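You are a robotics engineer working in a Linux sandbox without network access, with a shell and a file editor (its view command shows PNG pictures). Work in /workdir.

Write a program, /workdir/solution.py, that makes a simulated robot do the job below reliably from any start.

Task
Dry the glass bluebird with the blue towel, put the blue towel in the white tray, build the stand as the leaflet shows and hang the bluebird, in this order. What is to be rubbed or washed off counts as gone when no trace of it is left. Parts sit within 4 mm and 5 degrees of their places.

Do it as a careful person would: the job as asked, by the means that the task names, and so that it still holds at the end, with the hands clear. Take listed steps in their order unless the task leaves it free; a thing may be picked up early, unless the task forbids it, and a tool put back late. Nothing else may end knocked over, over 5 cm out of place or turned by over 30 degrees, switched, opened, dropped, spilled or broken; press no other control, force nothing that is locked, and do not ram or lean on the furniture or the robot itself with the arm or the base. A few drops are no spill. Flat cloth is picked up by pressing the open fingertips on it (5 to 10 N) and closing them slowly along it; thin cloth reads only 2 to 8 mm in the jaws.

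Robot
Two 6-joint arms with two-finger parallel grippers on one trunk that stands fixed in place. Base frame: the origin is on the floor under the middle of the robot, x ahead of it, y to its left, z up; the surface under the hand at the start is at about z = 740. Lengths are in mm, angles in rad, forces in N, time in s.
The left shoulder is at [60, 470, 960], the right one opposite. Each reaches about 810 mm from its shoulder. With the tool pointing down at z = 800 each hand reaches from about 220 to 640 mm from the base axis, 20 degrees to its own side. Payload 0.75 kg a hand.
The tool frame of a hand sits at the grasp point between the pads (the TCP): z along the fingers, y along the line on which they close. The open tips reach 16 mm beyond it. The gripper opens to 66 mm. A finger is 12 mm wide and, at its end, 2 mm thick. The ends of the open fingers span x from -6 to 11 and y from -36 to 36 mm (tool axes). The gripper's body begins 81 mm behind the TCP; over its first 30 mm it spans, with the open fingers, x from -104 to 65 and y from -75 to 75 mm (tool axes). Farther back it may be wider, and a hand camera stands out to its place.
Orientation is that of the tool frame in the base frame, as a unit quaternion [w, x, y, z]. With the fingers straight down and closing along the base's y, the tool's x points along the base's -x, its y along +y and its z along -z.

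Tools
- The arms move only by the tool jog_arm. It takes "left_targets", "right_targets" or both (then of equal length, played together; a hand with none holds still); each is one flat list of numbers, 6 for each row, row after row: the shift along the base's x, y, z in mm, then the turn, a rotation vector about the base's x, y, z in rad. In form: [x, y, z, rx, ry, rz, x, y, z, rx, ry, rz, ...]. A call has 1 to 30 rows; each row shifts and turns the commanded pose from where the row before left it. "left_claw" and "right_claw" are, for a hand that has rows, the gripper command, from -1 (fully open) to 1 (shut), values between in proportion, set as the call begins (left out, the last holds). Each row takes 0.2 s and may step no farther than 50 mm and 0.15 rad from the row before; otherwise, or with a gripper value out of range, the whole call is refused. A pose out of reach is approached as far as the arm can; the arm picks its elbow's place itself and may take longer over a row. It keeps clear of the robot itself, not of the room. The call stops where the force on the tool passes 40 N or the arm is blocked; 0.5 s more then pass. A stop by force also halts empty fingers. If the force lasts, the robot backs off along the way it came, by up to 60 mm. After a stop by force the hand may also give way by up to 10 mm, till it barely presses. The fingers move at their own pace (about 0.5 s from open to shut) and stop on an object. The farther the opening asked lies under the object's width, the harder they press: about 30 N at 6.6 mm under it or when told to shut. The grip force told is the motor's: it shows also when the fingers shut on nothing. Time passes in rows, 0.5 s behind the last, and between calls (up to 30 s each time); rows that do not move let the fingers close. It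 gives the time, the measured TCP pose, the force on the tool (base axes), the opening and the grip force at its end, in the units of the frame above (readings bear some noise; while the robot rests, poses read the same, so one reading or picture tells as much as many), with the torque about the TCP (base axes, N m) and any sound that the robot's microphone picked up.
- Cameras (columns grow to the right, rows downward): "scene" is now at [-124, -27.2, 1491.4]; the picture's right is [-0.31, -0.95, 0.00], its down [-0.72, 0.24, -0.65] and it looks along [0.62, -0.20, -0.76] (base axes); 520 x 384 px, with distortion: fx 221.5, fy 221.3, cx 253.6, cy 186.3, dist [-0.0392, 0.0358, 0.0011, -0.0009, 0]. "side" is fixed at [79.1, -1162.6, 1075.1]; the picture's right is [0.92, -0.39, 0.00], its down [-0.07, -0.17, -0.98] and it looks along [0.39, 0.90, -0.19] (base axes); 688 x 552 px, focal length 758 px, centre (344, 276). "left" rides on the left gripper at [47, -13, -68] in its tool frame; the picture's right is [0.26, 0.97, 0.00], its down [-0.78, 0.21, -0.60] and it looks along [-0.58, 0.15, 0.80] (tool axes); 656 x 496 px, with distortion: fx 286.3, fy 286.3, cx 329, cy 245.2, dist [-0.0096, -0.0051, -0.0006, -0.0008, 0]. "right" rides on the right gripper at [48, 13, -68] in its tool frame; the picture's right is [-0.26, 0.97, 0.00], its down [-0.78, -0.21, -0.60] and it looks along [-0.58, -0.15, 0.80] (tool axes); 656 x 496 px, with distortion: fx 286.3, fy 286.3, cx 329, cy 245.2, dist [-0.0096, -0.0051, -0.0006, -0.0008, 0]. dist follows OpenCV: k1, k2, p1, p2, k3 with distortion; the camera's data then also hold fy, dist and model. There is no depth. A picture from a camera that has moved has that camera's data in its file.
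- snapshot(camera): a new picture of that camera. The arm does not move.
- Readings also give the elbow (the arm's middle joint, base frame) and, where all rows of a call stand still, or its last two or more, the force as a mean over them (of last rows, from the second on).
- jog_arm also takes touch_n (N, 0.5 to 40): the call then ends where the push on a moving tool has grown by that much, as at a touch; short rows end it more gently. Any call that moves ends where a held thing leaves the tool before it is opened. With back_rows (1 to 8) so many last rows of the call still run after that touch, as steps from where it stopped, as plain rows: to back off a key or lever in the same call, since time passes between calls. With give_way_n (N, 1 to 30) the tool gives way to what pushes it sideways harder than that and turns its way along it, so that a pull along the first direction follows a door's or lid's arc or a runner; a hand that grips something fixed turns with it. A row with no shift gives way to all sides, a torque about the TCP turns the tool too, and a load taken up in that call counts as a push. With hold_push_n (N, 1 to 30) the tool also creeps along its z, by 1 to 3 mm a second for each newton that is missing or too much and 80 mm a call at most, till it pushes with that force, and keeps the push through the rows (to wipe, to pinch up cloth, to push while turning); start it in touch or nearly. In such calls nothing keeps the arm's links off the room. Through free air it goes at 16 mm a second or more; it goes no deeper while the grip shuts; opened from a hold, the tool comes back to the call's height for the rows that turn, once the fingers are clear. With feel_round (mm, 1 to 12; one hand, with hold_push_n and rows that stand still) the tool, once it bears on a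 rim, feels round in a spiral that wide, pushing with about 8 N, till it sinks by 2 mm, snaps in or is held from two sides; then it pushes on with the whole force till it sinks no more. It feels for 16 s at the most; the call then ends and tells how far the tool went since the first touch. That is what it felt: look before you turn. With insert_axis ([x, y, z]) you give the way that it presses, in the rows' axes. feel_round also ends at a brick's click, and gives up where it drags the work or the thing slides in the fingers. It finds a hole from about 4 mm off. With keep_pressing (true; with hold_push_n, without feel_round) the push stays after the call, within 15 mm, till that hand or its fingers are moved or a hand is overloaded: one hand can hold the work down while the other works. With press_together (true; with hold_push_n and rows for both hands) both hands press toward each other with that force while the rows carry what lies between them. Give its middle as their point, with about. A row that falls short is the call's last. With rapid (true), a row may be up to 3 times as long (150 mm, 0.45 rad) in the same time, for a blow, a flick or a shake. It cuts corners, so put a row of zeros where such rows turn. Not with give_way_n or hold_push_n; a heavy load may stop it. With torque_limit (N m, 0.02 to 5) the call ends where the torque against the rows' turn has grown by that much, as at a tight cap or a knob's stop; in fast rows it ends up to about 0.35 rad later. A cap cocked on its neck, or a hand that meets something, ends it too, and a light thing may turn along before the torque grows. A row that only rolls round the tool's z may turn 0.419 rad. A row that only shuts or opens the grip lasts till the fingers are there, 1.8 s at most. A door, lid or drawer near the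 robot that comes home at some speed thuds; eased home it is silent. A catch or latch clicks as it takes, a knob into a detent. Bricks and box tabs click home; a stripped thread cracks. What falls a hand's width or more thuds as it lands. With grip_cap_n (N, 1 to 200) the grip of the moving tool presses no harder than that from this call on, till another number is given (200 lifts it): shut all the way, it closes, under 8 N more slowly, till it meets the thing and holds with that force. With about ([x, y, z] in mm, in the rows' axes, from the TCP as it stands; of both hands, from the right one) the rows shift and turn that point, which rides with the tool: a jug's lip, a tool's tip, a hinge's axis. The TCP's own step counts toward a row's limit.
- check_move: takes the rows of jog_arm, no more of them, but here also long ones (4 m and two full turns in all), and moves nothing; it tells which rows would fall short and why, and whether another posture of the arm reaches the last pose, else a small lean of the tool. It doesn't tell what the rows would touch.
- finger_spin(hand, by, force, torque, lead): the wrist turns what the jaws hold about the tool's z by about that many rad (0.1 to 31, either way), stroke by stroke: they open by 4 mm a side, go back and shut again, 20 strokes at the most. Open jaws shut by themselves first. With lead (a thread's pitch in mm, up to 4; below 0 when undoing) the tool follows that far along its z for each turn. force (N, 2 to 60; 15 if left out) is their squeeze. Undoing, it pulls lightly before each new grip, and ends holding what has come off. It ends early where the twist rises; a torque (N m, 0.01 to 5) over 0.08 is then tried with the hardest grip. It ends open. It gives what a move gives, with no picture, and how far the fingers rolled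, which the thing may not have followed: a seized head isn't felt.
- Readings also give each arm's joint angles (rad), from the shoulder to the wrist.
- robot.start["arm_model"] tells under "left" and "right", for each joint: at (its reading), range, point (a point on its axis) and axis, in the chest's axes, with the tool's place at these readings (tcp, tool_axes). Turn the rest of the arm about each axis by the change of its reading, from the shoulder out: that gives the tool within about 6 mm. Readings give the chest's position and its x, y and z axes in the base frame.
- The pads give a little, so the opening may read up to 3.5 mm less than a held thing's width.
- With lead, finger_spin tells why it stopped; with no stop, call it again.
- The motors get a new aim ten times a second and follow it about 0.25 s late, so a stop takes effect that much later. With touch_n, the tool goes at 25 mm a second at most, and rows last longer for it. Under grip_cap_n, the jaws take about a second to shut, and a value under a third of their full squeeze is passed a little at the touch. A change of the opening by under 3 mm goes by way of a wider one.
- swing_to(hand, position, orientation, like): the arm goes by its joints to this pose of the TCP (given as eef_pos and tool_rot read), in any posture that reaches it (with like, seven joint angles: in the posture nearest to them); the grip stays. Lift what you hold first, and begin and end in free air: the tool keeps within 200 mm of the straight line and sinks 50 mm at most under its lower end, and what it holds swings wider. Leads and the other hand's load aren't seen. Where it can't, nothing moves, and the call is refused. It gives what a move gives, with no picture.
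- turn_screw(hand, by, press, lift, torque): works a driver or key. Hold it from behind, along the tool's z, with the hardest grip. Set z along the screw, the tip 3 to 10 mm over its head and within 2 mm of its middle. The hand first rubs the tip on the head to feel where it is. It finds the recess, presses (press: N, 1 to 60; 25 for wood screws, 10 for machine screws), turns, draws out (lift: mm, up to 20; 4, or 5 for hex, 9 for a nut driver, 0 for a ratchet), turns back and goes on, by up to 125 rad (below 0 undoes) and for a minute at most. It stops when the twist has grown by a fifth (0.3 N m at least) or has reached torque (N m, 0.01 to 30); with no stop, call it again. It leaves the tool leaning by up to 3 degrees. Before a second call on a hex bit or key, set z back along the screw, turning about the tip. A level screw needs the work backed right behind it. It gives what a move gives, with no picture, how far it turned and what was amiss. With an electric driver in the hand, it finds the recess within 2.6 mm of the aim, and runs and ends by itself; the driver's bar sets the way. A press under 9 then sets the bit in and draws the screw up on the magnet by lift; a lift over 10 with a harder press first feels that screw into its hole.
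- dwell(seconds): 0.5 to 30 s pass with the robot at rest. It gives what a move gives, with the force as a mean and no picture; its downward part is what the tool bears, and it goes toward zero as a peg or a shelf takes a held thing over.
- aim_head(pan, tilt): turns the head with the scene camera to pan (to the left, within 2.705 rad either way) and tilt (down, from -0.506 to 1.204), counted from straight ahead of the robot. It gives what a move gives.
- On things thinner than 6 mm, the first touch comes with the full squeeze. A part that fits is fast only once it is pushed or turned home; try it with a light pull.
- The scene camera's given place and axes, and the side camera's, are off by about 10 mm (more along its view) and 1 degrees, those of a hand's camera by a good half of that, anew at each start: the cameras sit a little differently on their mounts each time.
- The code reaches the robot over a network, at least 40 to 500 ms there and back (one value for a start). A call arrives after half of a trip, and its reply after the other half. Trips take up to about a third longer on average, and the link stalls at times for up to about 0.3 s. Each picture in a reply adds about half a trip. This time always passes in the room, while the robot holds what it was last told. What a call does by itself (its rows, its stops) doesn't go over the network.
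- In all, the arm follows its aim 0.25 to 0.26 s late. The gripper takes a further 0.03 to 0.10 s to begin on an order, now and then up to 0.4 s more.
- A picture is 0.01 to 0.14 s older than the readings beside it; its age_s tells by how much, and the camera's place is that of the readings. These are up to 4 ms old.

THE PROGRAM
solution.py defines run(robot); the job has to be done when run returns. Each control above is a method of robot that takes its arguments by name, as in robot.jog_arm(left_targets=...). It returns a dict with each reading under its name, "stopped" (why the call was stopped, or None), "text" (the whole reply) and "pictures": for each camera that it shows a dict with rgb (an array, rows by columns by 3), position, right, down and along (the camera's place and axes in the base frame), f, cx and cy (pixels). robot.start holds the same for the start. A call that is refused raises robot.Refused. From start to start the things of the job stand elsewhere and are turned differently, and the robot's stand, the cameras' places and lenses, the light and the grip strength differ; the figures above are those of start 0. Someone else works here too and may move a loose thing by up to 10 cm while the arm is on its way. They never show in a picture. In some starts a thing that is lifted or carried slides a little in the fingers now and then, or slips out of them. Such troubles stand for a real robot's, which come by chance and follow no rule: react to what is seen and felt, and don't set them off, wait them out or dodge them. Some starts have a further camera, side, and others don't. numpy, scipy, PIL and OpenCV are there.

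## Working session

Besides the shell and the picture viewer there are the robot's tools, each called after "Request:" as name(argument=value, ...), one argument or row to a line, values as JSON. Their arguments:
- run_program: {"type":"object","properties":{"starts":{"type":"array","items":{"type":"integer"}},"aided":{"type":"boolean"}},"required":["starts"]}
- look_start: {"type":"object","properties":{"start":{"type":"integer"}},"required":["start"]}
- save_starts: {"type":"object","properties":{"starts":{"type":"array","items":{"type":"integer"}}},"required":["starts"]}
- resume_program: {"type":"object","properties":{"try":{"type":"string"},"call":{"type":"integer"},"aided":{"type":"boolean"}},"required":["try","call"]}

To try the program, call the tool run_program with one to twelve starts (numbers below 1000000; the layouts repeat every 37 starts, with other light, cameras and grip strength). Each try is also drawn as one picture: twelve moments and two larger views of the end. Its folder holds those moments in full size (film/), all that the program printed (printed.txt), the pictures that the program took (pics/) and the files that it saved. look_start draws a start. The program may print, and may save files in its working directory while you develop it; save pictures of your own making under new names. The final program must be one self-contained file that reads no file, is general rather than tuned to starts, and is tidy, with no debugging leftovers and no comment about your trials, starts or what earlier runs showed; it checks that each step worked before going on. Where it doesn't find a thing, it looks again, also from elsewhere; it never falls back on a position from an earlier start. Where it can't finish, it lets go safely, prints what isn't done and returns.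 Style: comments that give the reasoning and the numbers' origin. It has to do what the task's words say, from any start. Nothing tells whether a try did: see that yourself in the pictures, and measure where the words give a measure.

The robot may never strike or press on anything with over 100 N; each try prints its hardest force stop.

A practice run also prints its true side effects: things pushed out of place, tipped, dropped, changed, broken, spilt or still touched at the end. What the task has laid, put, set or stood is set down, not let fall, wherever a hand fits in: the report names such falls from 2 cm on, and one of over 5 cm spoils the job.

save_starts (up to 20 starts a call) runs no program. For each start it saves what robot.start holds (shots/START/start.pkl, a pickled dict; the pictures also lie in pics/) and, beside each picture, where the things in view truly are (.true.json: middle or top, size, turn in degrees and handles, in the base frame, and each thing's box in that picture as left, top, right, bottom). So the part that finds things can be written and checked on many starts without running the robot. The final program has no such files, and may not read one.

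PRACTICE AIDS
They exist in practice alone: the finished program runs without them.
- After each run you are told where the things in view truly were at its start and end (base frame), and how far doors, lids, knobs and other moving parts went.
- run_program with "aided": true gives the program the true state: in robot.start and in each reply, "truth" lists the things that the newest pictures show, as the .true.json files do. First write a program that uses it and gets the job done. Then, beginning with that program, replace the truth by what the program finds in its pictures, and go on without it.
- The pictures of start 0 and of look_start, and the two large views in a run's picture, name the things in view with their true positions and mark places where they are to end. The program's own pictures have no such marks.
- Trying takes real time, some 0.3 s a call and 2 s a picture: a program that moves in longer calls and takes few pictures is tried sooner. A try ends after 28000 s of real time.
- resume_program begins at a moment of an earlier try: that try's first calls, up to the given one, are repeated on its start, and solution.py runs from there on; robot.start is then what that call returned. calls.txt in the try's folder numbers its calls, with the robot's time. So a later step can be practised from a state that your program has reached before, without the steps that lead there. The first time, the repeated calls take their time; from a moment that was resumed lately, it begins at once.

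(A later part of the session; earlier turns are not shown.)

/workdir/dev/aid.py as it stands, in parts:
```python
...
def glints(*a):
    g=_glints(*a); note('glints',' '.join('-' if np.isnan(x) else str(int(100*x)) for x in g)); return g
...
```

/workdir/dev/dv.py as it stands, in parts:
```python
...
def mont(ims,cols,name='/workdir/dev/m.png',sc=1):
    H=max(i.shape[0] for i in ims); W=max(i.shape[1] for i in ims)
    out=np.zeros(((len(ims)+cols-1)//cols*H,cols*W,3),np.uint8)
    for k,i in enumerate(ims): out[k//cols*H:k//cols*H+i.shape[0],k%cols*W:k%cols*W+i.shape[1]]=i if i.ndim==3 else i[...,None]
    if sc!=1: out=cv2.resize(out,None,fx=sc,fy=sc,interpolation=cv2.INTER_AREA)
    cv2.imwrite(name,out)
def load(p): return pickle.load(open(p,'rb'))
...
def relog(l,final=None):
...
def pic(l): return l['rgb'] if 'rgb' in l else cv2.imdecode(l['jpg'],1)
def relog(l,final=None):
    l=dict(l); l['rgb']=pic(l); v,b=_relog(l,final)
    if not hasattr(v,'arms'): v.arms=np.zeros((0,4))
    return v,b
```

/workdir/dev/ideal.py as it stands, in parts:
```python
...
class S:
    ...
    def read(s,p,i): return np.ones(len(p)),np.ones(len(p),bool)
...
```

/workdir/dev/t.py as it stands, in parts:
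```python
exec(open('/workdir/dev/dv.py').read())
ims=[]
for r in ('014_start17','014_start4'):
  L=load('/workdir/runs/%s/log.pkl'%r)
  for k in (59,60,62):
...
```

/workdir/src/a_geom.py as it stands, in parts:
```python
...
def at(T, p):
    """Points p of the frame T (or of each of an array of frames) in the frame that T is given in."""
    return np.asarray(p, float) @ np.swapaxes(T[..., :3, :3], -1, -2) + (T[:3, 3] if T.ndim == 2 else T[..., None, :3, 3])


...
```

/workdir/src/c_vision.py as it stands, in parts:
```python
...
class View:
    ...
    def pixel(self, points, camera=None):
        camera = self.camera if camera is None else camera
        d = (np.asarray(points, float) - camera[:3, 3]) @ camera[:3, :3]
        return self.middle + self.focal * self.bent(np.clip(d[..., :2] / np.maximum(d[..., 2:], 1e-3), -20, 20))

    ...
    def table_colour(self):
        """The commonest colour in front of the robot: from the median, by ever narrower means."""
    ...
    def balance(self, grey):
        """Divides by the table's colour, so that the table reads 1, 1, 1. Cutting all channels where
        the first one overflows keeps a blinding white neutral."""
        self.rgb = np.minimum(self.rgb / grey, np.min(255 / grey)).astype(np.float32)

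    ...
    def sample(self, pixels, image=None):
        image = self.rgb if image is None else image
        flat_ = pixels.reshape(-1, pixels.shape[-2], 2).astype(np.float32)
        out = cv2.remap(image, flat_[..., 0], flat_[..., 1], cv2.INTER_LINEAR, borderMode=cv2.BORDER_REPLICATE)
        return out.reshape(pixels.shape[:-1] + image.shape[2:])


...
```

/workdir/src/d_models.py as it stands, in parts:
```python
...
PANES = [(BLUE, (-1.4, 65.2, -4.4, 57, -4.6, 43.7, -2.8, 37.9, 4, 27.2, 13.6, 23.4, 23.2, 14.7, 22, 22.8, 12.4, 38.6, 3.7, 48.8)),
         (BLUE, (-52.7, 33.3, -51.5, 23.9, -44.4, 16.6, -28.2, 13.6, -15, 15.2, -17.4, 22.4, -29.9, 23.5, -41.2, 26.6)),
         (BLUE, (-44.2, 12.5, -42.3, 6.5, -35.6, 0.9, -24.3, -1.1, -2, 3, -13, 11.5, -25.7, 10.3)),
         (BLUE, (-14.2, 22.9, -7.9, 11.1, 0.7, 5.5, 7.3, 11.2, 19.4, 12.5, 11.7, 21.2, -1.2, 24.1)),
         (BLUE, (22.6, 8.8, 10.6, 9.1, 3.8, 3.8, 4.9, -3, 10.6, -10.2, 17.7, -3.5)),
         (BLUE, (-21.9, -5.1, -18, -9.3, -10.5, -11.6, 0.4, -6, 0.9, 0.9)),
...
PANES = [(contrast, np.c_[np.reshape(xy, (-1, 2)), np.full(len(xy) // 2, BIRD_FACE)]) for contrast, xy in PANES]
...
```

```bash
cd /workdir; cat dev/o0.txt dev/o1.txt; cut -c1-150 runs/016_start41/trace.txt | grep -v "fit .* d0\.[0-9]/0\.[0-9]$" | head -190
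```

```text
== layout 2
Trouble: no hand can get a fitting hold of the hook
Trouble: no hand can get a fitting hold of the hook
Trouble: no hand can get a fitting hold of the hook
Trouble: no hand can get a fitting hold of the hook
Trouble: no hand can get a fitting hold of the hook
Not done: fit the hook; hang the bluebird.
   clock 357 cpu 31 takes Ltowel Rtowel Rbase Rfirst Rsecond Rbar stand (375,-84;168)
== layout 5
   clock 520 cpu 47 takes Ltowel Rtowel Rbase Rfirst Rsecond Rbar Rhook Lbird stand (408,47;-156)
== layout 6
   clock 535 cpu 64 takes Ltowel Rtowel Rbase Lbase Rfirst Rsecond Rbar Rhook Lbird stand (396,-27;161)
== layout 7
Trouble: no hand can get a fitting hold of the hook
Trouble: no hand can get a fitting hold of the hook
Trouble: no hand can get a fitting hold of the hook
Trouble: no hand can get a fitting hold of the hook
Trouble: no hand can get a fitting hold of the hook
Not done: fit the hook; hang the bluebird.
   clock 391 cpu 77 takes Ltowel Rtowel Rbase Rfirst Rsecond Rbar stand (435,-39;-131)
== layout 8
   clock 468 cpu 50 takes Ltowel Rtowel Lbase Rfirst Rsecond Rbar Rhook Lbird stand (393,-63;173)
== layout 9
   clock 513 cpu 32 takes Ltowel Rtowel Rfirst Rsecond Rhook Rbar Rhook Lbird stand (528,39;-104)
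== layout 10
   clock 567 cpu 59 takes Ltowel Rtowel Rbase Lbase Rfirst Rsecond Rhook Rbar Rhook Lbird stand (403,-3;-180)
== layout 11
   clock 530 cpu 69 takes Ltowel Rtowel Lbase Lbase Rfirst Rsecond Rbar Rhook Lbird stand (412,9;-178)
== layout 12
   clock 428 cpu 33 takes Ltowel Rtowel Rfirst Rsecond Rbar Rhook Lbird stand (471,-8;-90)
== layout 13
   clock 526 cpu 66 takes Ltowel Rtowel Rbase Rfirst Rsecond Rbar Rhook Lbird stand (409,28;-157)
== layout 14
   clock 473 cpu 44 takes Ltowel Rtowel Rbase Rfirst Rsecond Rbar Rhook Lbird stand (412,-103;-131)
== layout 15
   clock 506 cpu 72 takes Ltowel Rtowel Rbase Rbase Rfirst Rsecond Rbar Rhook Lbird stand (415,-187;-177)
== layout 16
   clock 500 cpu 33 takes Ltowel Rtowel Lbase Rfirst Rsecond Lbar Rhook Lbird stand (415,79;135)
== layout 17
   clock 480 cpu 42 takes Ltowel Rtowel Rbase Rfirst Rsecond Rbar Rhook Lbird stand (378,-107;173)
== layout 18
Trouble: no hand can get a fitting hold of the hook
Trouble: there is no free place for the hook
Trouble: the hook has been moved
Trouble: the hook has been moved
Trouble: the hook has been moved
Trouble: the hook has been moved
Trouble: the hook has been moved
Not done: fit the hook; hang the bluebird.
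   clock 497 cpu 61 takes Ltowel Rtowel Rbase Rfirst Rsecond Rhook Rbar Lhook Rhook Rhook Rhook Rhook stand (412,30;-156)
== layout 19
Trouble: no free way for the left arm
Trouble: no free way for the left arm
Trouble: no free way for the left arm
Trouble: no free way for the left arm
Trouble: no free way for the left arm
Not done: hang the bluebird.
   clock 524 cpu 37 takes Ltowel Rtowel Lbase Lbase Rfirst Rsecond Rhook Rbar Rhook Rhook Lbird stand (371,38;-76)
== layout 20
   clock 506 cpu 31 takes Ltowel Rtowel Lbase Rfirst Rsecond Rhook Rbar Rhook Lbird stand (397,-68;175)
== layout 21
   clock 473 cpu 46 takes Ltowel Rtowel Rfirst Rsecond Rbar Rhook Lbird stand (537,-38;-93)
== layout 22
   clock 466 cpu 36 takes Ltowel Rtowel Lbase Rfirst Rsecond Rbar Rhook Lbird stand (381,-63;174)
== layout 23
Trouble: no hand can get a fitting hold of the bar
Trouble: no hand can get a fitting hold of the bar
Trouble: no hand can get a fitting hold of the bar
Trouble: no hand can get a fitting hold of the bar
Trouble: no hand can get a fitting hold of the bar
Not done: fit the bar; fit the hook; hang the bluebird.
   clock 336 cpu 32 takes Ltowel Ltowel Lbase Rfirst Rsecond stand (417,175;-44)
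== layout 24
   clock 454 cpu 39 takes Ltowel Rtowel Rfirst Rsecond Rhook Rbar Rhook Lbird stand (511,-16;-131)
== layout 25
   clock 528 cpu 68 takes Ltowel Rtowel Rbase Lbase Rfirst Rsecond Rbar Rhook Lbird stand (422,-26;167)
== layout 26
   clock 534 cpu 39 takes Ltowel Rtowel Lbase Rfirst Rsecond Rhook Rbar Rhook Lbird stand (404,-36;173)
== layout 27
Trouble: no free way for the left arm
Trouble: no free way for the left arm
Trouble: no free way for the left arm
Trouble: no free way for the left arm
Trouble: no free way for the left arm
Not done: hang the bluebird.
   clock 489 cpu 48 takes Ltowel Rtowel Lbase Lbase Rfirst Rsecond Rbar Rhook Lbird stand (381,12;-79)
== layout 28
   clock 513 cpu 41 takes Ltowel Rtowel Rbase Rfirst Rsecond Rbar Rhook Lbird stand (537,-46;-101)
== layout 29
   clock 450 cpu 34 takes Ltowel Rtowel Rfirst Rsecond Rbar Rhook Lbird stand (510,14;-85)
== layout 30
   clock 512 cpu 59 takes Ltowel Rtowel Rbase Rfirst Rsecond Rhook Rbar Rhook Lbird stand (371,-93;142)
== layout 31
   clock 564 cpu 50 takes Ltowel Rtowel Rbase Lbase Rfirst Rsecond Rhook Rbar Rhook Lbird stand (419,-27;178)
== layout 32
   clock 502 cpu 81 takes Ltowel Rtowel Lbase Rfirst Rsecond Rbar Rhook Lbird stand (394,-4;170)
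== layout 33
   clock 490 cpu 52 takes Ltowel Rtowel Rfirst Rsecond Rhook Rbar Lhook Lbird stand (494,-6;-89)
== layout 34
   clock 475 cpu 97 takes Ltowel Rtowel Rbase Rfirst Rsecond Rbar Rhook Lbird stand (405,-138;178)
== layout 35
   clock 474 cpu 37 takes Ltowel Rtowel Rbase Rfirst Rsecond Rbar Rhook Lbird stand (396,-144;179)
== layout 36
   clock 475 cpu 72 takes Ltowel Rtowel Rbase Rfirst Rsecond Rbar Rhook Lbird stand (422,-181;-174)
    0   0 survey
    9   4   fit base 0.92/206/2 d20.9/0.8
   14   5   NOFIT base 0.82/228/2 d6.9/1.8
   14   5   NOFIT base 0.82/228/0 d7.0/2.1
   14   5   fit base 0.82/228/2 d6.9/1.8
   29  10   NOFIT base 0.98/185/1 d5.9/0.5
   29  10   NOFIT base 0.98/185/1 d23.1/0.6
   29  10   fit base 0.98/185/1 d5.9/0.5
   33  11   NOFIT base 0.83/224/1 d2.2/0.3
   33  11   NOFIT base 0.83/224/0 d3.4/1.1
   33  11   fit base 0.83/224/1 d2.2/0.3
   47  13   fit leaflet 0.97/284/6 d1.9/0.4
   47  13   fit holder 0.86/341/2 d2.9/1.3
   47  13   fit bird 0.86/1220/3 d2.9/1.0
   47  13   fit tray 0.96/408/27 d2.7/0.6
   47  13   fit bar 0.95/704/3 d5.1/0.2
   47  13   spot_towel . -> True 0s
   47  13   spot_hook .
   71  15     fit hook 0.95/139/0 d1.2/2.6
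   71  15 wipe 5.00
   71  15   locate towel
   84  16     spot_towel . -> True 0s
   84  16   choose towel <1.43,L,1> at [-3.5  0.  20. ] way [ 0.  0. -1.] close [-0. -1.  0.] slant 0.00
   84  16   take L towel 1
   84  16     pinch L (-4,0,20;-0)
   91  17       line miss [ 1.2 -1.   7.3] F [-0.  2. 16.] gap 65.9
   99  17       line miss [-0.5  1.2 -5.8] F [ 5. -5. -7.] gap 2.3
  101  17       line miss [ 0.  -0.  -3.6] F [ 2. -4. -6.] gap 2.3
  101  17   best_goal L <.,.> -> <(487,214,793;180),0.55> 0s
  108  17   line miss [ 1.5 -0.6  2.8] F [1. 0. 9.] gap 2.3
  121  17   line miss [-0.5 -5.3  2.9] F [-8.  3.  6.] gap 2.3
  133  17   line miss [3.1 0.  3.2] F [11. -6.  1.] gap 2.3
  135  17   line miss [ 0.8 -0.4 -2.1] F [ 4. -2. -7.] gap 2.3
  138  17   line miss [ 0.1  0.5 -3. ] F [ 1. -2. -6.] gap 2.3
  138  17   put_by L <.,.>
  138  17     stations towel <.,.> -> <.,.> 11s
  138  17     best_goal L <.,.> -> <(324,21,740;-179),6.78> 0s
  138  17     set_down L (324,21,740;-179)
  151  17       line miss [-1.2  1.1 -1.6] F [-7.  9.  4.] gap 2.3
  151  17       let_go L (324,21,740;-179) .
  155  17         line miss [-0.2  1.6 -4.9] F [ 2. -2. -6.] gap 64.2
  155  17   locate bird
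  164  19   glints 3 1 1 0 0 0 0 7 1 1 3 0 2 0
  169  20   glints 1 1 3 1 0 1 0 2 1 1 1 0 1 1
  169  20 wet_panes -> 1 15s
  169  20 wipe 7.00
  169  20   locate towel
  173  21     spot_towel . -> True 0s
  173  21   choose towel <1.51,L,0> at [ 3.5 -0.  20. ] way [ 0.  0. -1.] close [0. 1. 0.] slant 0.00
  173  21   take L towel 0
  173  21     pinch L (4,-0,20;180)
  189  22       line miss [ 1.9 -2.   8.7] F [-1.  3. 15.] gap 63.9
  203  22       line miss [-0.5  0.8 -4.5] F [ 6. -9. -7.] gap 1.9
  206  22       line miss [-1.2  2.7 -5.6] F [ 1. -2. -6.] gap 1.9
  206  22   best_goal L <.,.> -> <(488,214,793;0),0.55> 0s
  212  22   line miss [ 2.6 -0.3  5.7] F [ 3. -0. 15.] gap 1.9
  224  22   line miss [-0.9 -6.6  5.4] F [-8.  3.  9.] gap 1.9
  237  22   line miss [3.9 1.8 6.3] F [11. -6.  1.] gap 1.9
  239  22   line miss [0.1 1.3 0.4] F [ 1.  0. -7.] gap 1.9
  241  22   line miss [-0.3  2.7  0.6] F [ 2. -1. -7.] gap 1.9
  241  22   put_by L <.,.>
  241  22     stations towel <.,.> -> <.,.> 6s
  241  22     best_goal L <.,.> -> <(324,10,740;89),6.79> 0s
  241  22     set_down L (324,10,740;89)
  255  22       line miss [ 0.2  2.1 -1.4] F [-7. 11.  4.] gap 1.9
  255  22       let_go L (324,10,740;89) .
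  259  22         line miss [ 1.   1.6 -2.3] F [ 2. -2. -7.] gap 63.6
  259  22   locate bird
  266  24   glints 1 1 3 0 0 1 0 1 1 1 0 0 1 1
  271  25   glints 0 1 1 0 0 1 1 2 1 2 1 13 1 4
  271  25 wet_panes -> 1 24s
  271  25 wipe 8.00
  271  25   locate towel
  275  26     spot_towel . -> True 0s
  275  26   choose towel <1.51,L,0> at [ 3.5 -0.  20. ] way [ 0.  0. -1.] close [0. 1. 0.] slant 0.00
  275  26   take L towel 0
  275  26     pinch L (4,-0,20;180)
  284  27       line miss [ 4.7 -2.9  9.2] F [-0.  3. 15.] gap 64.2
  293  27       line miss [ 0.4  0.7 -2. ] F [  6. -10.  -7.] gap 2.3
  296  27       line miss [ 0.6  0.7 -0.4] F [ 1. -1. -6.] gap 2.3
  296  27   best_goal L <.,.> -> <(487,214,793;0),0.55> 0s
  302  27   line miss [ 4.  -0.3  7. ] F [-1.  1. 15.] gap 2.3
  315  27   line miss [ 0.9 -8.1  7. ] F [-9.  3. 11.] gap 2.3
  328  27   line miss [6.  1.2 7.4] F [11. -6.  2.] gap 2.3
  329  27   line miss [0.7 0.9 0. ] F [ 1. -1. -7.] gap 2.3
  332  27   line miss [ 1.2  0.6 -0.1] F [ 2. -1. -6.] gap 2.3
  332  27   put_by L <.,.>
  332  27     stations towel <.,.> -> <.,.> 8s
  332  27     best_goal L <.,.> -> <(307,21,740;9),6.72> 0s
  332  27     set_down L (307,21,740;9)
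  347  27       line miss [-0.1  1.3 -1. ] F [-7. 11.  4.] gap 2.3
  347  27       let_go L (307,21,740;9) .
  351  27         line miss [-0.1  1.8 -2.7] F [ 1. -2. -7.] gap 64.0
  351  27   locate bird
  359  29   glints 3 1 2 0 0 0 0 1 0 5 0 0 0 0
  370  30   glints 6 0 0 0 0 0 1 2 3 2 3 13 0 2
  370  30 wet_panes -> 2 21s
  370  30 stow_towel
  370  30   locate tray
  379  31   locate towel
  397  32     spot_towel . -> True 0s
  397  32   choose towel <1.74,R,0> at [ 3.5 -0.  20. ] way [ 0.  0. -1.] close [0. 1. 0.] slant 0.00
  397  32   take R towel 0
  397  32     pinch R (4,-0,20;180)
  411  33       line miss [ 1.4  4.4 10.7] F [ -6. -13.  14.] gap 66.0
  421  33       line miss [-1.  -1.8 -7.6] F [ 4.  8. -7.] gap 2.4
  424  33       line miss [-0.3 -0.8 -6.3] F [ 0.  2. -8.] gap 2.4
  424  33   best_goal R <.,.> -> <(336,-233,748;-2),0.61> 0s
  424  33   set_down R (336,-233,748;-2)
  431  33     line miss [-0.7  0.1 -0.5] F [2. 2. 4.] gap 2.4
  431  33     let_go R (336,-233,748;-2) .
  435  33       line miss [-0.5 -0.6 -1.8] F [-0. -1. -7.] gap 64.1
  435  33   locate towel
  440  34     spot_towel . -> True 0s
  440  34 place_base
  440  34   locate base
  450  35   plan_base . 10.48 -> . 9s
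  450  35   plan_base . 3.48 . -> . 0s
  450  35 mount first upright
  450  35   locate first upright
  468  36     fit first upright 0.76/84/17 d1.0/1.7
  468  36   choose first upright <1.40,R,182> at [  3.   -1.7 116. ] way [-0.8  0.4 -0.5] close [-0.5 -0.9  0. ] slant 0.00
  468  36   take R first upright 182
  483  39     line miss [-0.1 -0.6 -3.5] F [10.  2. -9.] gap 8.8
  484  39     line miss [-0.7  0.  -4.3] F [  2.   0. -10.] gap 8.8
  484  39     check_hold R
  484  40   best_goal R <.,.> -> <(475,96,744;-119),0.73> 0s
  484  40   insert R . 30.00 . 140
  490  40     check_hold R
  490  41       fit first upright 0.92/51/0 d1.5/0.1
  491  41     line miss [-0.3 -0.2 -0.2] F [0. 1. 3.] gap 8.8
  491  41     line_up R . 140
  496  42       fit first upright 0.92/77/3 d2.9/1.1
  505  43       fit first upright 0.92/51/2 d1.0/0.1
  512  44     line miss [ 1.1 -0.2  2. ] F [4. 8. 1.] gap 8.8
  513  45     line miss [ 0.7 -0.5  0. ] F [0. 2. 3.] gap 8.8
  515  46     line miss [ 0.1 -0.2  1.3] F [-1.  2.  2.] gap 8.8
  518  46     line miss [1.  0.5 5.3] F [ -7. -12.   8.] gap 8.8
  518  46   let_go R (-76,0,4;0) . base
  520  46     line miss [-0.   0.1 -6.3] F [ 7. 14. -8.] gap 23.5
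  520  46   confirm first upright
  525  47 mount second upright
  525  47   locate second upright
  539  48     NOFIT second upright 0.30/82/1 d0.2/0.5
  543  49     NOFIT second upright 0.51/174/2 d0.3/0.2
  579  57     TROUBLE the second upright was not found
  579  57 recover
  579  57 mount second upright
  579  57   locate second upright
  591  59     NOFIT second upright 0.26/207/0 d6.1/0.9
  596  60     NOFIT second upright 0.24/216/0 d6.0/0.7
  634  66     TROUBLE the second upright was not found
  634  66 recover
  634  66 mount second upright
  634  66   locate second upright
  638  67     NOFIT second upright 0.54/93/0 d2.2/0.1
  689  75     NOFIT second upright 0.51/130/0 d6.7/0.5
  689  75     TROUBLE the second upright was not found
  689  75 recover
  689  75 mount second upright
  689  75   locate second upright
  734  84     TROUBLE the second upright was not found
  734  84 recover
  734  84 mount second upright
  734  84   locate second upright
  738  85     NOFIT second upright 0.54/126/0 d0.5/1.4
  782  93     TROUBLE the second upright was not found
  782  93 recover
  782  93 withdraw
```

View /workdir/runs/016_start38/film.png

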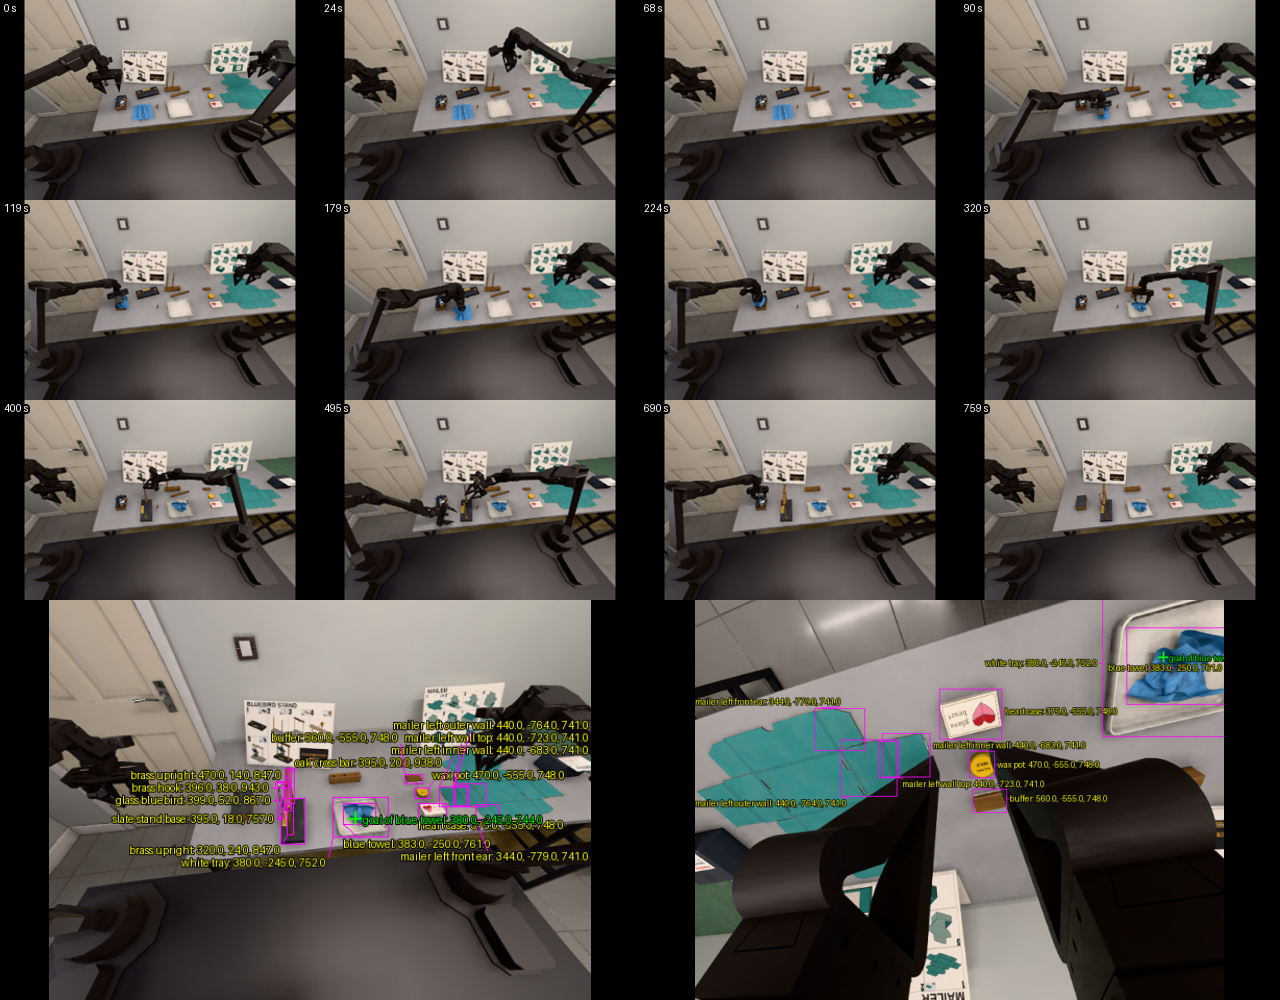

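```bash
cd /workdir && grep -h "glints\|wet_panes" runs/016_*/trace.txt; cat > dev/wet.py <<'E'
exec(open('/workdir/dev/dv.py').read())
ims=[]
for r in sys.argv[2:]:
    L=load('/workdir/runs/%s/log.pkl'%r)
    for k,l in enumerate(L):
        if l['name']!='wet_panes' or not l['fits']: continue
        v,b=relog(l); f=l['fits'][-1]; v.camera=f['camera']; T=f['poses'][0]
        v.rgb=l and cv2.imdecode(l['jpg'],1).astype(np.float32)/110
        plane=np.mgrid[-58:52:.33,70:-85:-.33,3.5:4.5].T[0]
        im=np.clip(v.sample(v.pixel(at(T,plane)))[...,::-1]*170,0,255).astype(np.uint8).copy()
        g=glints(v,T)
        for x,(_,c) in zip(g,PANES):
            if x>.045: cv2.putText(im,'%d'%(100*x),(int((c[:,0].mean()+58)/.33)+12,int((70-c[:,1].mean())/.33)),0,.5,(0,0,255),1)
        ims.append(cv2.putText(im,'%s %d'%(r[9:],k),(3,14),0,.5,(0,255,255),1))
mont(ims,int(sys.argv[1]))
E
python3 dev/wet.py 5 016_start41 016_start38
```

```text
  157  19   glints 6 1 3 1 0 0 1 2 3 4 0 0 0 1
  162  20   glints 5 1 0 1 1 1 1 2 2 4 4 0 0 2
  162  20 wet_panes -> 1 13s
  261  24   glints 1 3 5 1 0 1 1 2 3 0 0 0 0 1
  266  25   glints 3 1 0 1 1 0 1 1 3 4 4 0 0 1
  266  25 wet_panes -> 0 16s
  164  19   glints 3 1 1 0 0 0 0 7 1 1 3 0 2 0
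  169  20   glints 1 1 3 1 0 1 0 2 1 1 1 0 1 1
  169  20 wet_panes -> 1 15s
  266  24   glints 1 1 3 0 0 1 0 1 1 1 0 0 1 1
  271  25   glints 0 1 1 0 0 1 1 2 1 2 1 13 1 4
  271  25 wet_panes -> 1 24s
  359  29   glints 3 1 2 0 0 0 0 1 0 5 0 0 0 0
  370  30   glints 6 0 0 0 0 0 1 2 3 2 3 13 0 2
  370  30 wet_panes -> 2 21s
  170  19   glints 5 3 4 2 0 1 1 4 3 4 1 0 1 0
  173  20   glints 2 1 1 1 0 1 1 2 3 2 3 1 1 1
  173  20 wet_panes -> 0 13s
  174  19   glints 2 0 1 1 0 0 0 1 1 3 0 0 1 0
  180  20   glints 1 2 3 0 0 0 0 2 1 1 0 0 2 0
  180  20 wet_panes -> 0 18s
```

View /workdir/dev/m.png

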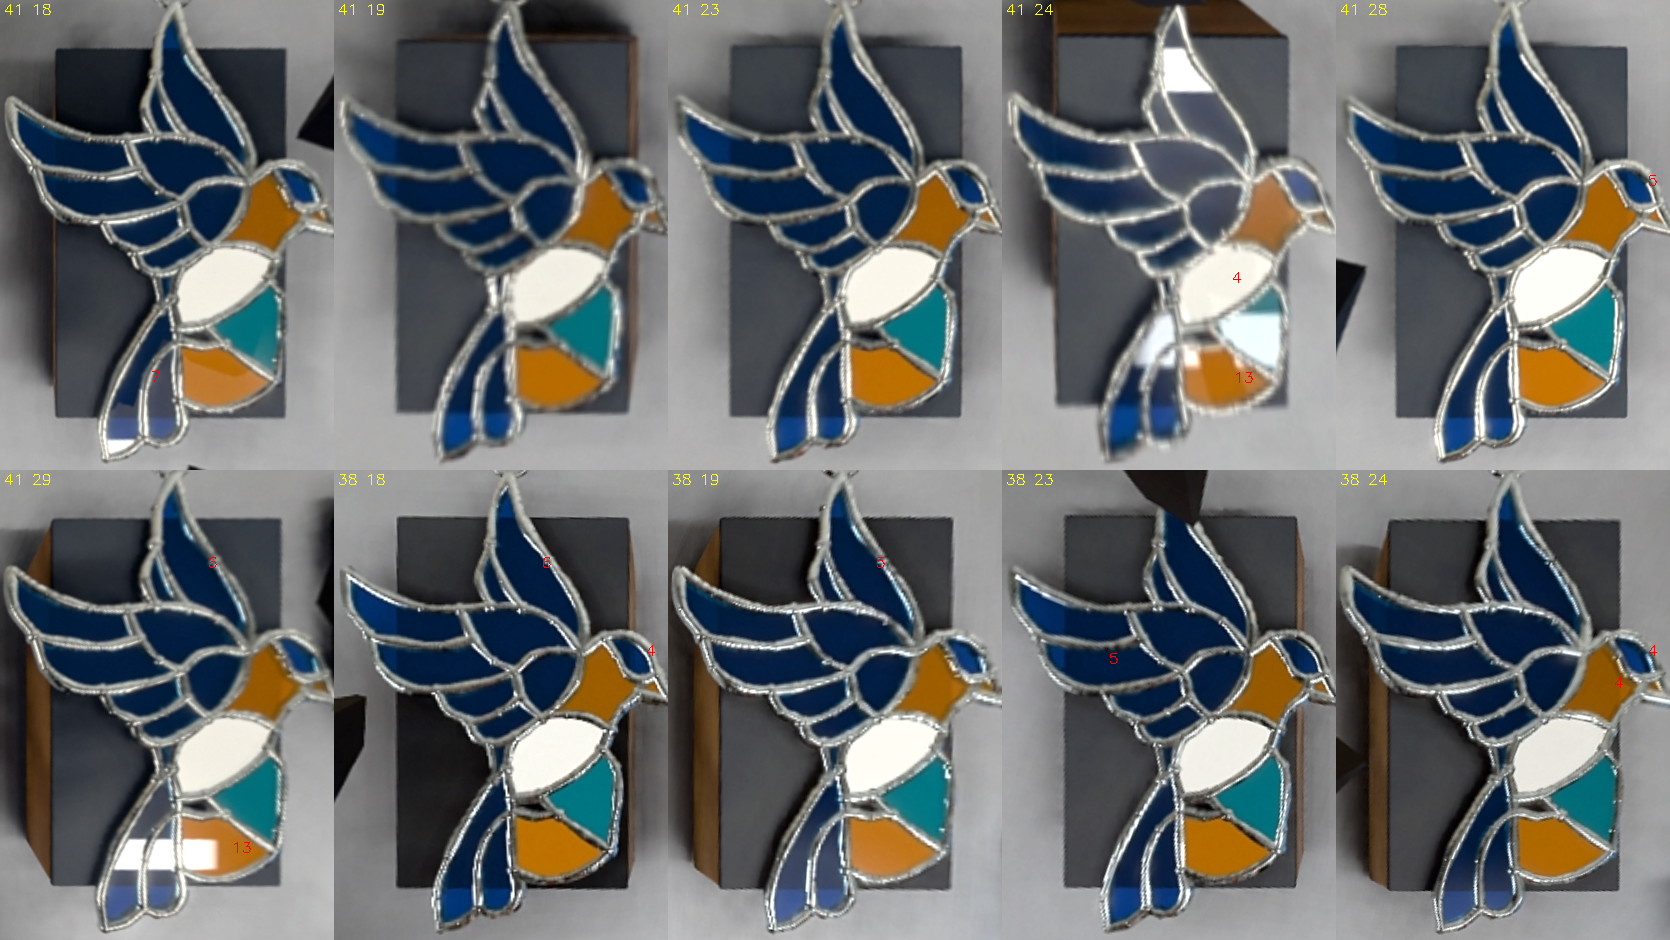

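```bash
cd /workdir && cat > dev/t.py <<'E'
exec(open('/workdir/dev/dv.py').read())
ims=[]; out=[]
for r in sorted(glob.glob('/workdir/runs/015_*')):
    L=load(r+'/log.pkl'); grey={}
    for k,l in enumerate(L):
        v,b=relog(l)
        if l['side'] not in grey: v.rgb=pic(l).astype(np.float32); v.camera=b[v.name]; grey[l['side']]=v.table_colour()
        if l['name']!='bird' or not l['fits']: continue
        f=l['fits'][-1]; v.camera=f['camera']; T=f['poses'][0]
        v.rgb=pic(l).astype(np.float32); v.balance(grey[l['side']])
        plane=np.mgrid[-58:52:.33,70:-85:-.33,3.5:4.5].T[0]
        im=np.clip(v.sample(v.pixel(at(T,plane)))[...,::-1]*170,0,255).astype(np.uint8).copy()
        g=glints(v,T); print(r[-2:],k,'%.2f'%f['share'],' '.join('  -' if np.isnan(x) else '%3d'%(100*x) for x in g))
        ims.append(cv2.putText(im,'%s %d'%(r[-2:],k),(3,14),0,.5,(0,255,255),1)); out.append((r[-2:],v,T))
mont(ims[::3][:10],5)
pickle.dump([(r,{k:x for k,x in v.__dict__.items()},T) for r,v,T in out],open('/workdir/dev/wet.pkl','wb'))
E
python3 dev/t.py
```

```text
37 17 0.92  49  15  44  60  39  57  28  24  34  22  21  31  28  11
37 18 0.99  42  31  46  39  43  34  30  18   -  19  11   -  31  12
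39 17 0.98  44  50  77  48  48  46  27  47  33  24  17  51  38  12
39 18 0.90  41  24  54  44  41  37  38  40  34  28  34  13  30   7
44 17 0.99  36  24  38  31  35  24  27  39  40  29  21  33  35  10
44 18 0.89  36  46  60  40  28  47  27  50  68  17   8  40  41  10
47 17 0.97  13  11  32  23  18  11  10   -   -   4  13  15  11   7
47 18 0.91  17  14  18  21  10  14  11  11  20   8   4  12   6   7
51 17 0.94  32  11  37  24  36  10  10  38  28  53  40  32   -  10
51 18 0.71  30  30  41  27  27  17  17  21  13  14  21   7  19  12
56 17 0.99  24   8  61  28  38  15  15  27  15  13   9  29  16   8
56 18 0.76  22  18  34  20  34  39   0  27  11  10   8  26  13   7
57 17 0.98  52  16  47  47  45  56  34  40  44  40  32  40  27  13
57 18 0.81  29  24  32  27  30  35  20  42  21  45  21  22  32   6
58 17 0.98  23  17  24  29  21  24  50  39  34  15  15  33  32  11
58 18 0.72  33   -  32   3  17  22  22  41  12  51  11  12  10   5
61 17 0.98  45  46  31  42  52  56  25  39  34  20  28  34  51  14
61 18 0.91  44  35  37  53  57  27  21  38   5  31  17  26  38  11
63 17 0.95  24  15  30  27  33  25  20  38  49  18  23  27  45   9
63 18 0.91  46   -  43  42  40  27  29  40  23  26  25  24  31   9
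68 17 0.97  22  17  32  31  32  11  34  24  17  12  11  20  18   7
68 18 0.91  54  23  35  31  25  20  15  16  28  21   2  13   9   5
70 17 0.98  38  17  46  42  49  36  51  32  40  28  19  38  32   5
70 18 0.93  46  35  35  34  37  22  20  17  14   7  10  17  18   3
```

View /workdir/dev/m.png

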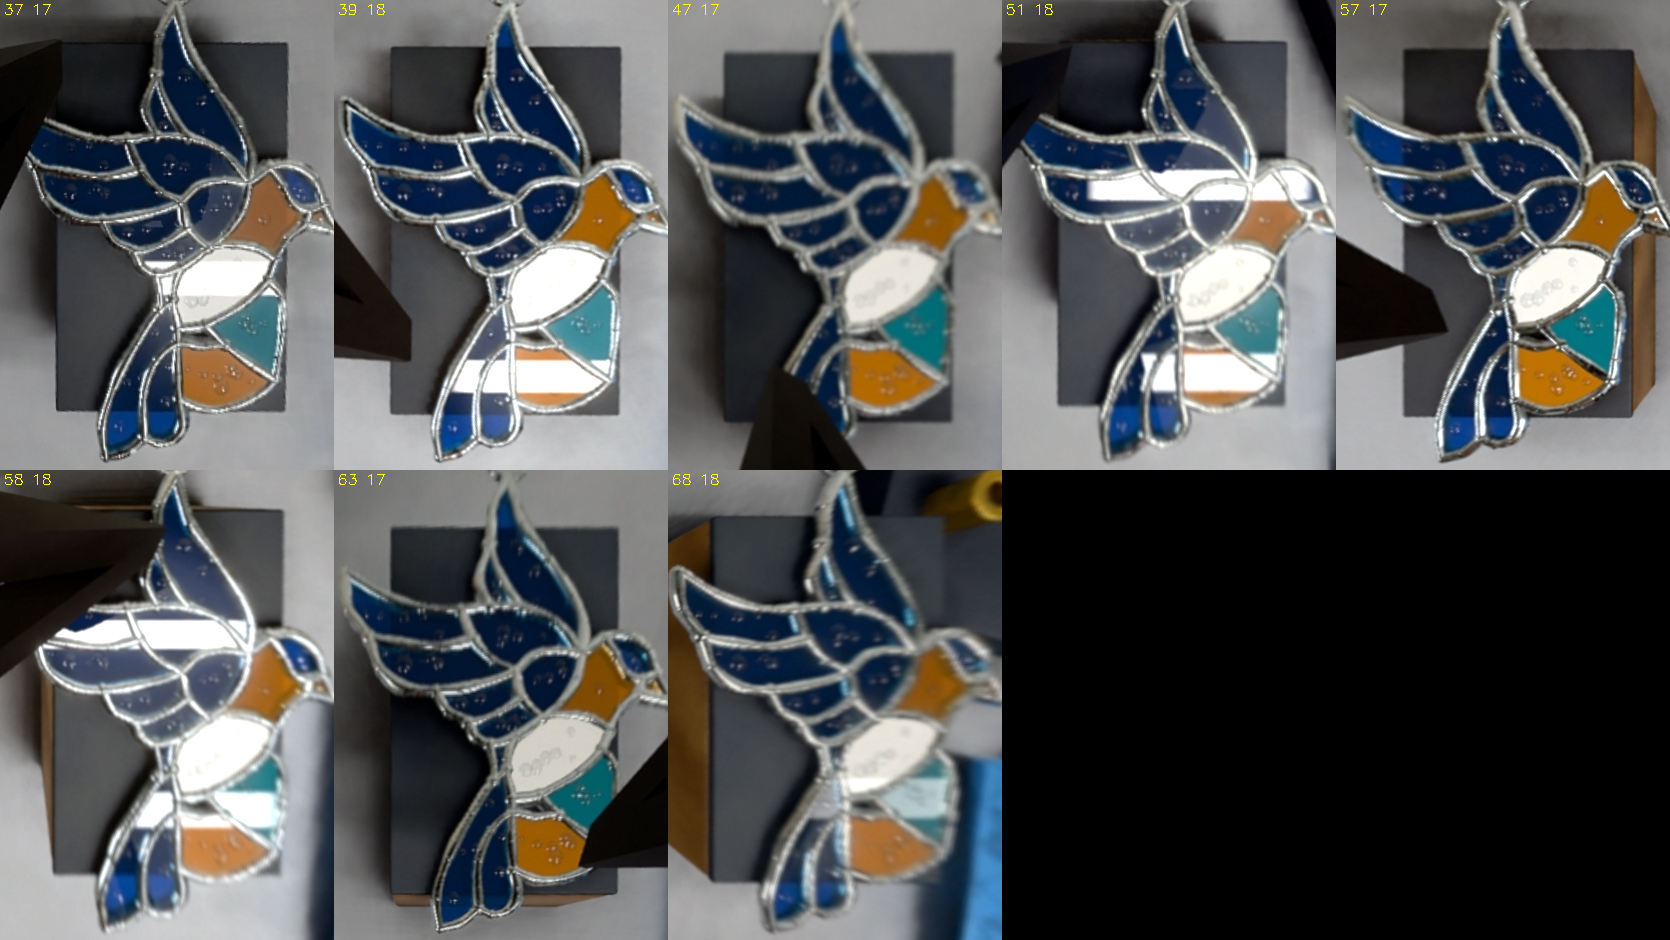

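```bash
cd /workdir && sed -n '/place_base/,$p' runs/016_start38/trace.txt | cut -c1-150 | grep -v "fit .* 0\.[89].*d0\.[0-9]/0\.[0-9]$"; echo; sed -n '/mount hook/,/insert/p' runs/016_start49/trace.txt | cut -c1-150
```

```text
  324  29 place_base
  324  29   locate base
  328  30     fit base 1.00/187/6 d1.0/0.0
  328  30   plan_base . inf -> <13.97,.,.> 3s
  328  30   plan_base . 5.97 . -> . 5s
  328  30   drag 1 .
  328  30     take L base 308
  360  33     line miss [14.6  7.4 -1.1] F [ 6. -5. -6.] gap 18.4
  360  33     recover
  360  33       let_go L (398,11,740;175) .
  362  33         line miss [-0.6  0.5 -4.2] F [ 0. -1. -7.] gap 32.4
  362  33   locate base
  366  34   plan_base . 8.19 -> . 3s
  366  34   plan_base . 1.19 . -> . 0s
  366  34 mount first upright
  366  34   locate first upright
  379  35     fit first upright 0.55/92/3 d0.7/0.2
  379  35   choose first upright <1.26,R,182> at [  3.   -1.7 116. ] way [-0.8  0.4 -0.5] close [-0.5 -0.9  0. ] slant 0.00
  379  35   take R first upright 182
  393  38     line miss [-1.8 -0.5 -6.3] F [ 6.  1. -8.] gap 9.2
  395  38     line miss [-2.4  0.2 -6.4] F [ 2.  1. -9.] gap 9.3
  395  38     check_hold R
  395  39       fit first upright 0.88/48/6 d17.8/4.2
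  395  39   best_goal R <.,.> -> <(473,6,744;-64),0.56> 0s
  395  39   insert R . 30.00 . 140
  400  39     check_hold R
  400  40       fit first upright 0.88/50/7 d10.1/2.2
  402  40     line miss [ 0.6 -1.2 -1.9] F [ 1. -1.  2.] gap 9.3
  402  40     line_up R . 140
  410  41       fit first upright 0.93/54/1 d3.7/1.6
  419  42     line miss [-0.1 -0.7 -0.7] F [1. 1. 3.] gap 9.3
  420  43     line miss [-0.2 -0.8  0.1] F [-5. -5.  2.] gap 9.3
  422  44     line miss [ 0.5 -0.2 -0.2] F [1. 0. 3.] gap 9.3
  424  44     line miss [0.5 0.8 5.6] F [-1. -2.  6.] gap 9.3
  424  44   let_go R (-76,0,4;0) . base
  428  44     line miss [ 0.9  0.3 -4. ] F [11.  8. -6.] gap 23.2
  428  44   confirm first upright
  432  45     fit base 0.72/80/1 d0.1/0.0
  432  45 mount second upright
  432  45   locate second upright
  446  46     fit second upright 0.59/82/1 d0.3/0.2
  446  46   choose second upright <1.15,R,182> at [  3.   -1.7 116. ] way [-0.8  0.4 -0.5] close [-0.5 -0.9  0. ] slant 0.00
  446  46   take R second upright 182
  457  49     fit second upright 0.79/87/1 d0.1/0.0
  461  49     line miss [-1.7 -0.6 -7.4] F [  6.   2. -10.] gap 9.1
  463  49     line miss [-0.2  0.1 -4.6] F [ 7.  2. -8.] gap 9.1
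  463  49     check_hold R
  463  50       fit second upright 0.98/57/2 d2.9/2.0
  463  50   best_goal R <.,.> -> <(321,18,744;-49),0.48> 0s
  463  50   insert R . 30.00 . 140
  467  50     check_hold R
  467  51       fit second upright 0.81/58/1 d2.8/0.9
  469  51     line miss [-1. -0. -0.] F [1. 1. 4.] gap 9.1
  469  51     line_up R . 140
  474  52       fit second upright 0.89/55/1 d2.4/0.8
  481  53     line miss [ 1.3 -0.3 -0.3] F [0. 0. 3.] gap 9.1
  482  54     line miss [ 0.7 -0.6  0.7] F [ 0. -1.  3.] gap 9.1
  484  55     line miss [ 0.4 -0.4 -1.3] F [-1. -0.  2.] gap 9.1
  486  55     line miss [1.1 0.9 5.1] F [-4. -5.  9.] gap 9.1
  486  55   let_go R (76,0,4;0) . base
  489  55     line miss [-0.3  0.1  1. ] F [ 7.  8. -6.] gap 23.5
  489  55   confirm second upright
  493  56     fit first upright 1.00/17/0 d0.0/0.1
  493  56 mount bar
  493  56   locate bar
  499  57     fit bar 1.00/134/1 d0.2/0.0
  499  57   choose bar <2.50,R,5858> at [-10.1   0.    8. ] way [ 0.6  0.  -0.8] close [ 0. -1.  0.] slant 0.00
  499  57   take R bar 5858
  508  58     fit bar 1.00/112/8 d0.5/0.0
  512  60     fit bar 1.00/112/1 d0.0/0.0
  518  60     line miss [-0.7 -1.1 -1.8] F [13.  8. -8.] gap 15.2
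  520  60     line miss [-2.9 -1.9 -4. ] F [ 3.  2. -8.] gap 15.2
  520  60     check_hold R
  520  61       fit bar 0.96/98/0 d1.2/0.2
  520  61   best_goal R <.,.> -> <(397,12,939;-5),0.65> 0s
  520  61   insert R . 19.50 . 140
  524  61     check_hold R
  527  62     line miss [ 0.2 -0.5  2.9] F [2. 8. 3.] gap 15.2
  527  62     line_up R . 140
  531  63       fit first upright 0.77/92/1 d0.1/0.1
  536  64       fit first upright 0.66/92/1 d0.0/0.1
  544  66       fit bar 0.62/52/2 d0.0/0.1
  557  69     line miss [-1.   0.9 -4.1] F [ 8. 19.  1.] gap 15.2
  558  70     line miss [ 0.4 -0.9 -0.2] F [ 8. 21.  1.] gap 15.2
  560  71     line miss [-0.5  0.  -1. ] F [2. 2. 4.] gap 15.2
  562  71     line miss [0.5 1.  3.6] F [-0.  2.  7.] gap 15.2
  562  71   let_go R (0,0,198;0) . base
  565  71     line miss [-0.7  0.3  5.8] F [ 2.  3. -6.] gap 29.3
  565  71   confirm bar
  570  72     fit second upright 0.65/55/0 d0.0/0.1
  570  72 mount hook
  570  72   locate hook
  581  73   choose hook <3.83,R,744> at [-2.7  9.7 15.4] way [ 0.2 -0.6 -0.8] close [-1.  -0.1 -0.2] slant 0.23
  581  73   take R hook 744
  596  76     line miss [ 0.1  0.  -2. ] F [-0.  1. -8.] gap 13.1
  598  76     TROUBLE the hook slipped out of the right hand
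  598  76 recover
  600  76   line miss [1.1 0.6 1.4] F [-1. -0. -4.] gap 14.0
  600  76 mount hook
  600  76   locate hook
  610  77     spot_hook .
  619  79       fit hook 0.92/172/2 d3.2/8.7
  619  79   choose hook <2.62,R,2320> at [17.8 -0.  12.4] way [-0.9  0.  -0.5] close [0. 1. 0.] slant 0.00
  619  79   take R hook 2320
  639  82     line miss [-0.5 -0.2 -1.8] F [ 8.  6. -9.] gap 13.1
  641  82     line miss [-0.4 -1.2 -2.5] F [ 2.  2. -8.] gap 13.1
  641  82     check_hold R
  641  83       fit hook 0.93/42/1 d1.1/0.6
  641  83   best_goal R <.,.> -> <(397,11,947;175),0.77> 0s
  641  83   insert R . 19.30 . 120
  647  83     check_hold R
  649  84     line miss [0.1 0.8 3.1] F [-1.  2.  4.] gap 13.1
  649  84     line_up R . 120
  655  86       fit first upright 0.64/69/0 d0.0/0.0
  659  87       fit base 1.00/27/1 d0.0/0.0
  661  88       fit hook 0.61/80/1 d0.0/0.1
  663  88     line miss [ 0.1 -0.1  0.1] F [1. 0. 3.] gap 13.1
  663  89     fit hook 0.60/81/0 d0.0/0.0
  664  89     line miss [-0.3 -0.4  0.2] F [-0.  2.  4.] gap 13.1
  664  90     fit hook 0.72/81/0 d0.1/0.0
  666  90     line miss [-0.2 -0.1 -0.9] F [-2. -3.  3.] gap 13.1
  668  90     line miss [ 0.4 -0.   4.1] F [-1.  2.  5.] gap 13.1
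  668  90   let_go R (0,0,8;0) . bar
  671  90     line miss [-0.6 -0.6 -3. ] F [ 4. 15. -4.] gap 24.9
  671  90   confirm hook
  673  91     fit first upright 0.58/12/0 d0.0/0.0
  673  91     fit bar 0.88/89/1 d1.0/0.2
  673  91     fit hook 0.92/64/1 d0.3/1.5
  673  91 mount bird
  673  91   locate bird
  685  92   choose bird <2.25,L,7> at [ 14.7 -25.5  17. ] way [ 0.  0. -1.] close [-1.  0.  0.] slant 0.00
  685  92   take L bird 7
  701  95     line miss [ 0.4 -0.9 -0.7] F [ 3. -3. -8.] gap 44.4
  702  95     line miss [-1.1  0.5 -2.7] F [-0. -1. -8.] gap 44.4
  702  95     check_hold L
  702  96   best_goal L <.,.> -> <(399,39,873;175),1.06> 0s
  714  96   check_hold L
  716  97   line miss [ 0.6 -0.2 -1.5] F [-5.  4.  4.] gap 44.4
  716  97   line_up L . 170 0.80
  721  98     fit base 0.66/32/0 d0.0/0.0
  721  98     fit bar 0.74/31/4 d0.5/0.2
  721  98     fit hook 0.95/60/5 d0.4/1.1
  727  99     fit first upright 0.67/39/0 d0.0/0.0
  727  99     fit second upright 0.76/21/0 d0.0/0.0
  727  99     fit bar 0.55/87/0 d0.1/0.1
  731 100     fit first upright 0.70/40/0 d0.0/0.0
  731 100     fit bar 0.51/68/0 d0.0/0.2
  731 101   NOFIT base 0.67/9/1 d0.0/0.0
  731 101   fit second upright 0.52/33/0 d0.0/0.0
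  731 101   NOFIT bar 0.46/61/0 d0.0/0.0
  731 101   NOFIT hook 0.45/55/1 d0.1/0.1
  733 101   line miss [ 1.  -0.3 -2.2] F [ 6. -4. -9.] gap 44.4
  735 101   line miss [-1.3  0.4 -1.1] F [-6.  4.  3.] gap 44.4
  736 101   line miss [ 1.8 -0.1  0.8] F [-2.  2.  4.] gap 44.4
  738 101   line miss [ 1.1 -0.1  5. ] F [-6.  4.  9.] gap 44.4
  739 101   line miss [-0.6  0.2  0.4] F [  8.  -5. -12.] gap 44.4
  739 101   let_go L (0,-28,-78;0) . hook
  742 101     line miss [ 0.1 -0.   1.5] F [  8.  -4. -10.] gap 52.5
  745 101   line miss [-1.4  0.1  0.7] F [  7.  -2. -11.] gap 52.5
  745 101   confirm bird
  748 102     fit second upright 0.79/78/1 d0.0/0.0
  748 102     NOFIT bar 0.20/75/2 d0.2/0.1
  748 102     NOFIT hook 0.24/54/0 d0.0/0.3
  748 102     fit bird 0.98/236/3 d2.5/4.0
  748 102 withdraw

  431  64 mount hook
  431  64   locate hook
  445  65     fit hook 0.91/66/4 d0.9/0.2
  445  65   choose hook <2.41,R,2436> at [13.7 -0.  19.1] way [-0.6  0.  -0.8] close [0. 1. 0.] slant 0.00
  445  65   take R hook 2436
  452  66     fit hook 0.94/68/5 d0.6/0.2
  453  67     fit hook 0.94/47/1 d0.1/0.1
  455  68     fit hook 0.57/37/0 d0.0/0.1
  460  68     TROUBLE the jaws read 0.0 mm on the hook
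  460  68 recover
  463  68   line miss [-1.5  0.2 -2.5] F [ 2.  1. -8.] gap 13.8
  463  68 mount hook
  463  68   locate hook
  467  69     NOFIT hook 0.00/72/0 d0.0/0.0
  467  69     spot_hook .
  478  71       fit hook 0.97/151/1 d1.3/8.9
  478  71   choose hook <2.65,R,2262> at [18.7 -0.   8.6] way [-1.   0.  -0.3] close [0. 1. 0.] slant 0.00
  478  71   take R hook 2262
  486  72     fit hook 0.93/82/2 d0.5/0.9
  488  73     fit hook 0.90/61/1 d0.2/0.1
  490  74     fit hook 0.89/57/0 d0.1/0.1
  496  74     line miss [-0.9 -0.3 -1.5] F [ 3.  4. -8.] gap 12.9
  498  74     line miss [-1.2 -0.  -2.5] F [ 0. -0. -8.] gap 12.9
  498  74     check_hold R
  498  75       fit hook 0.97/32/1 d0.8/0.9
  498  75   best_goal R <.,.> -> <(473,-2,946;-89),0.84> 0s
  498  75   insert R . 19.30 . 120
```

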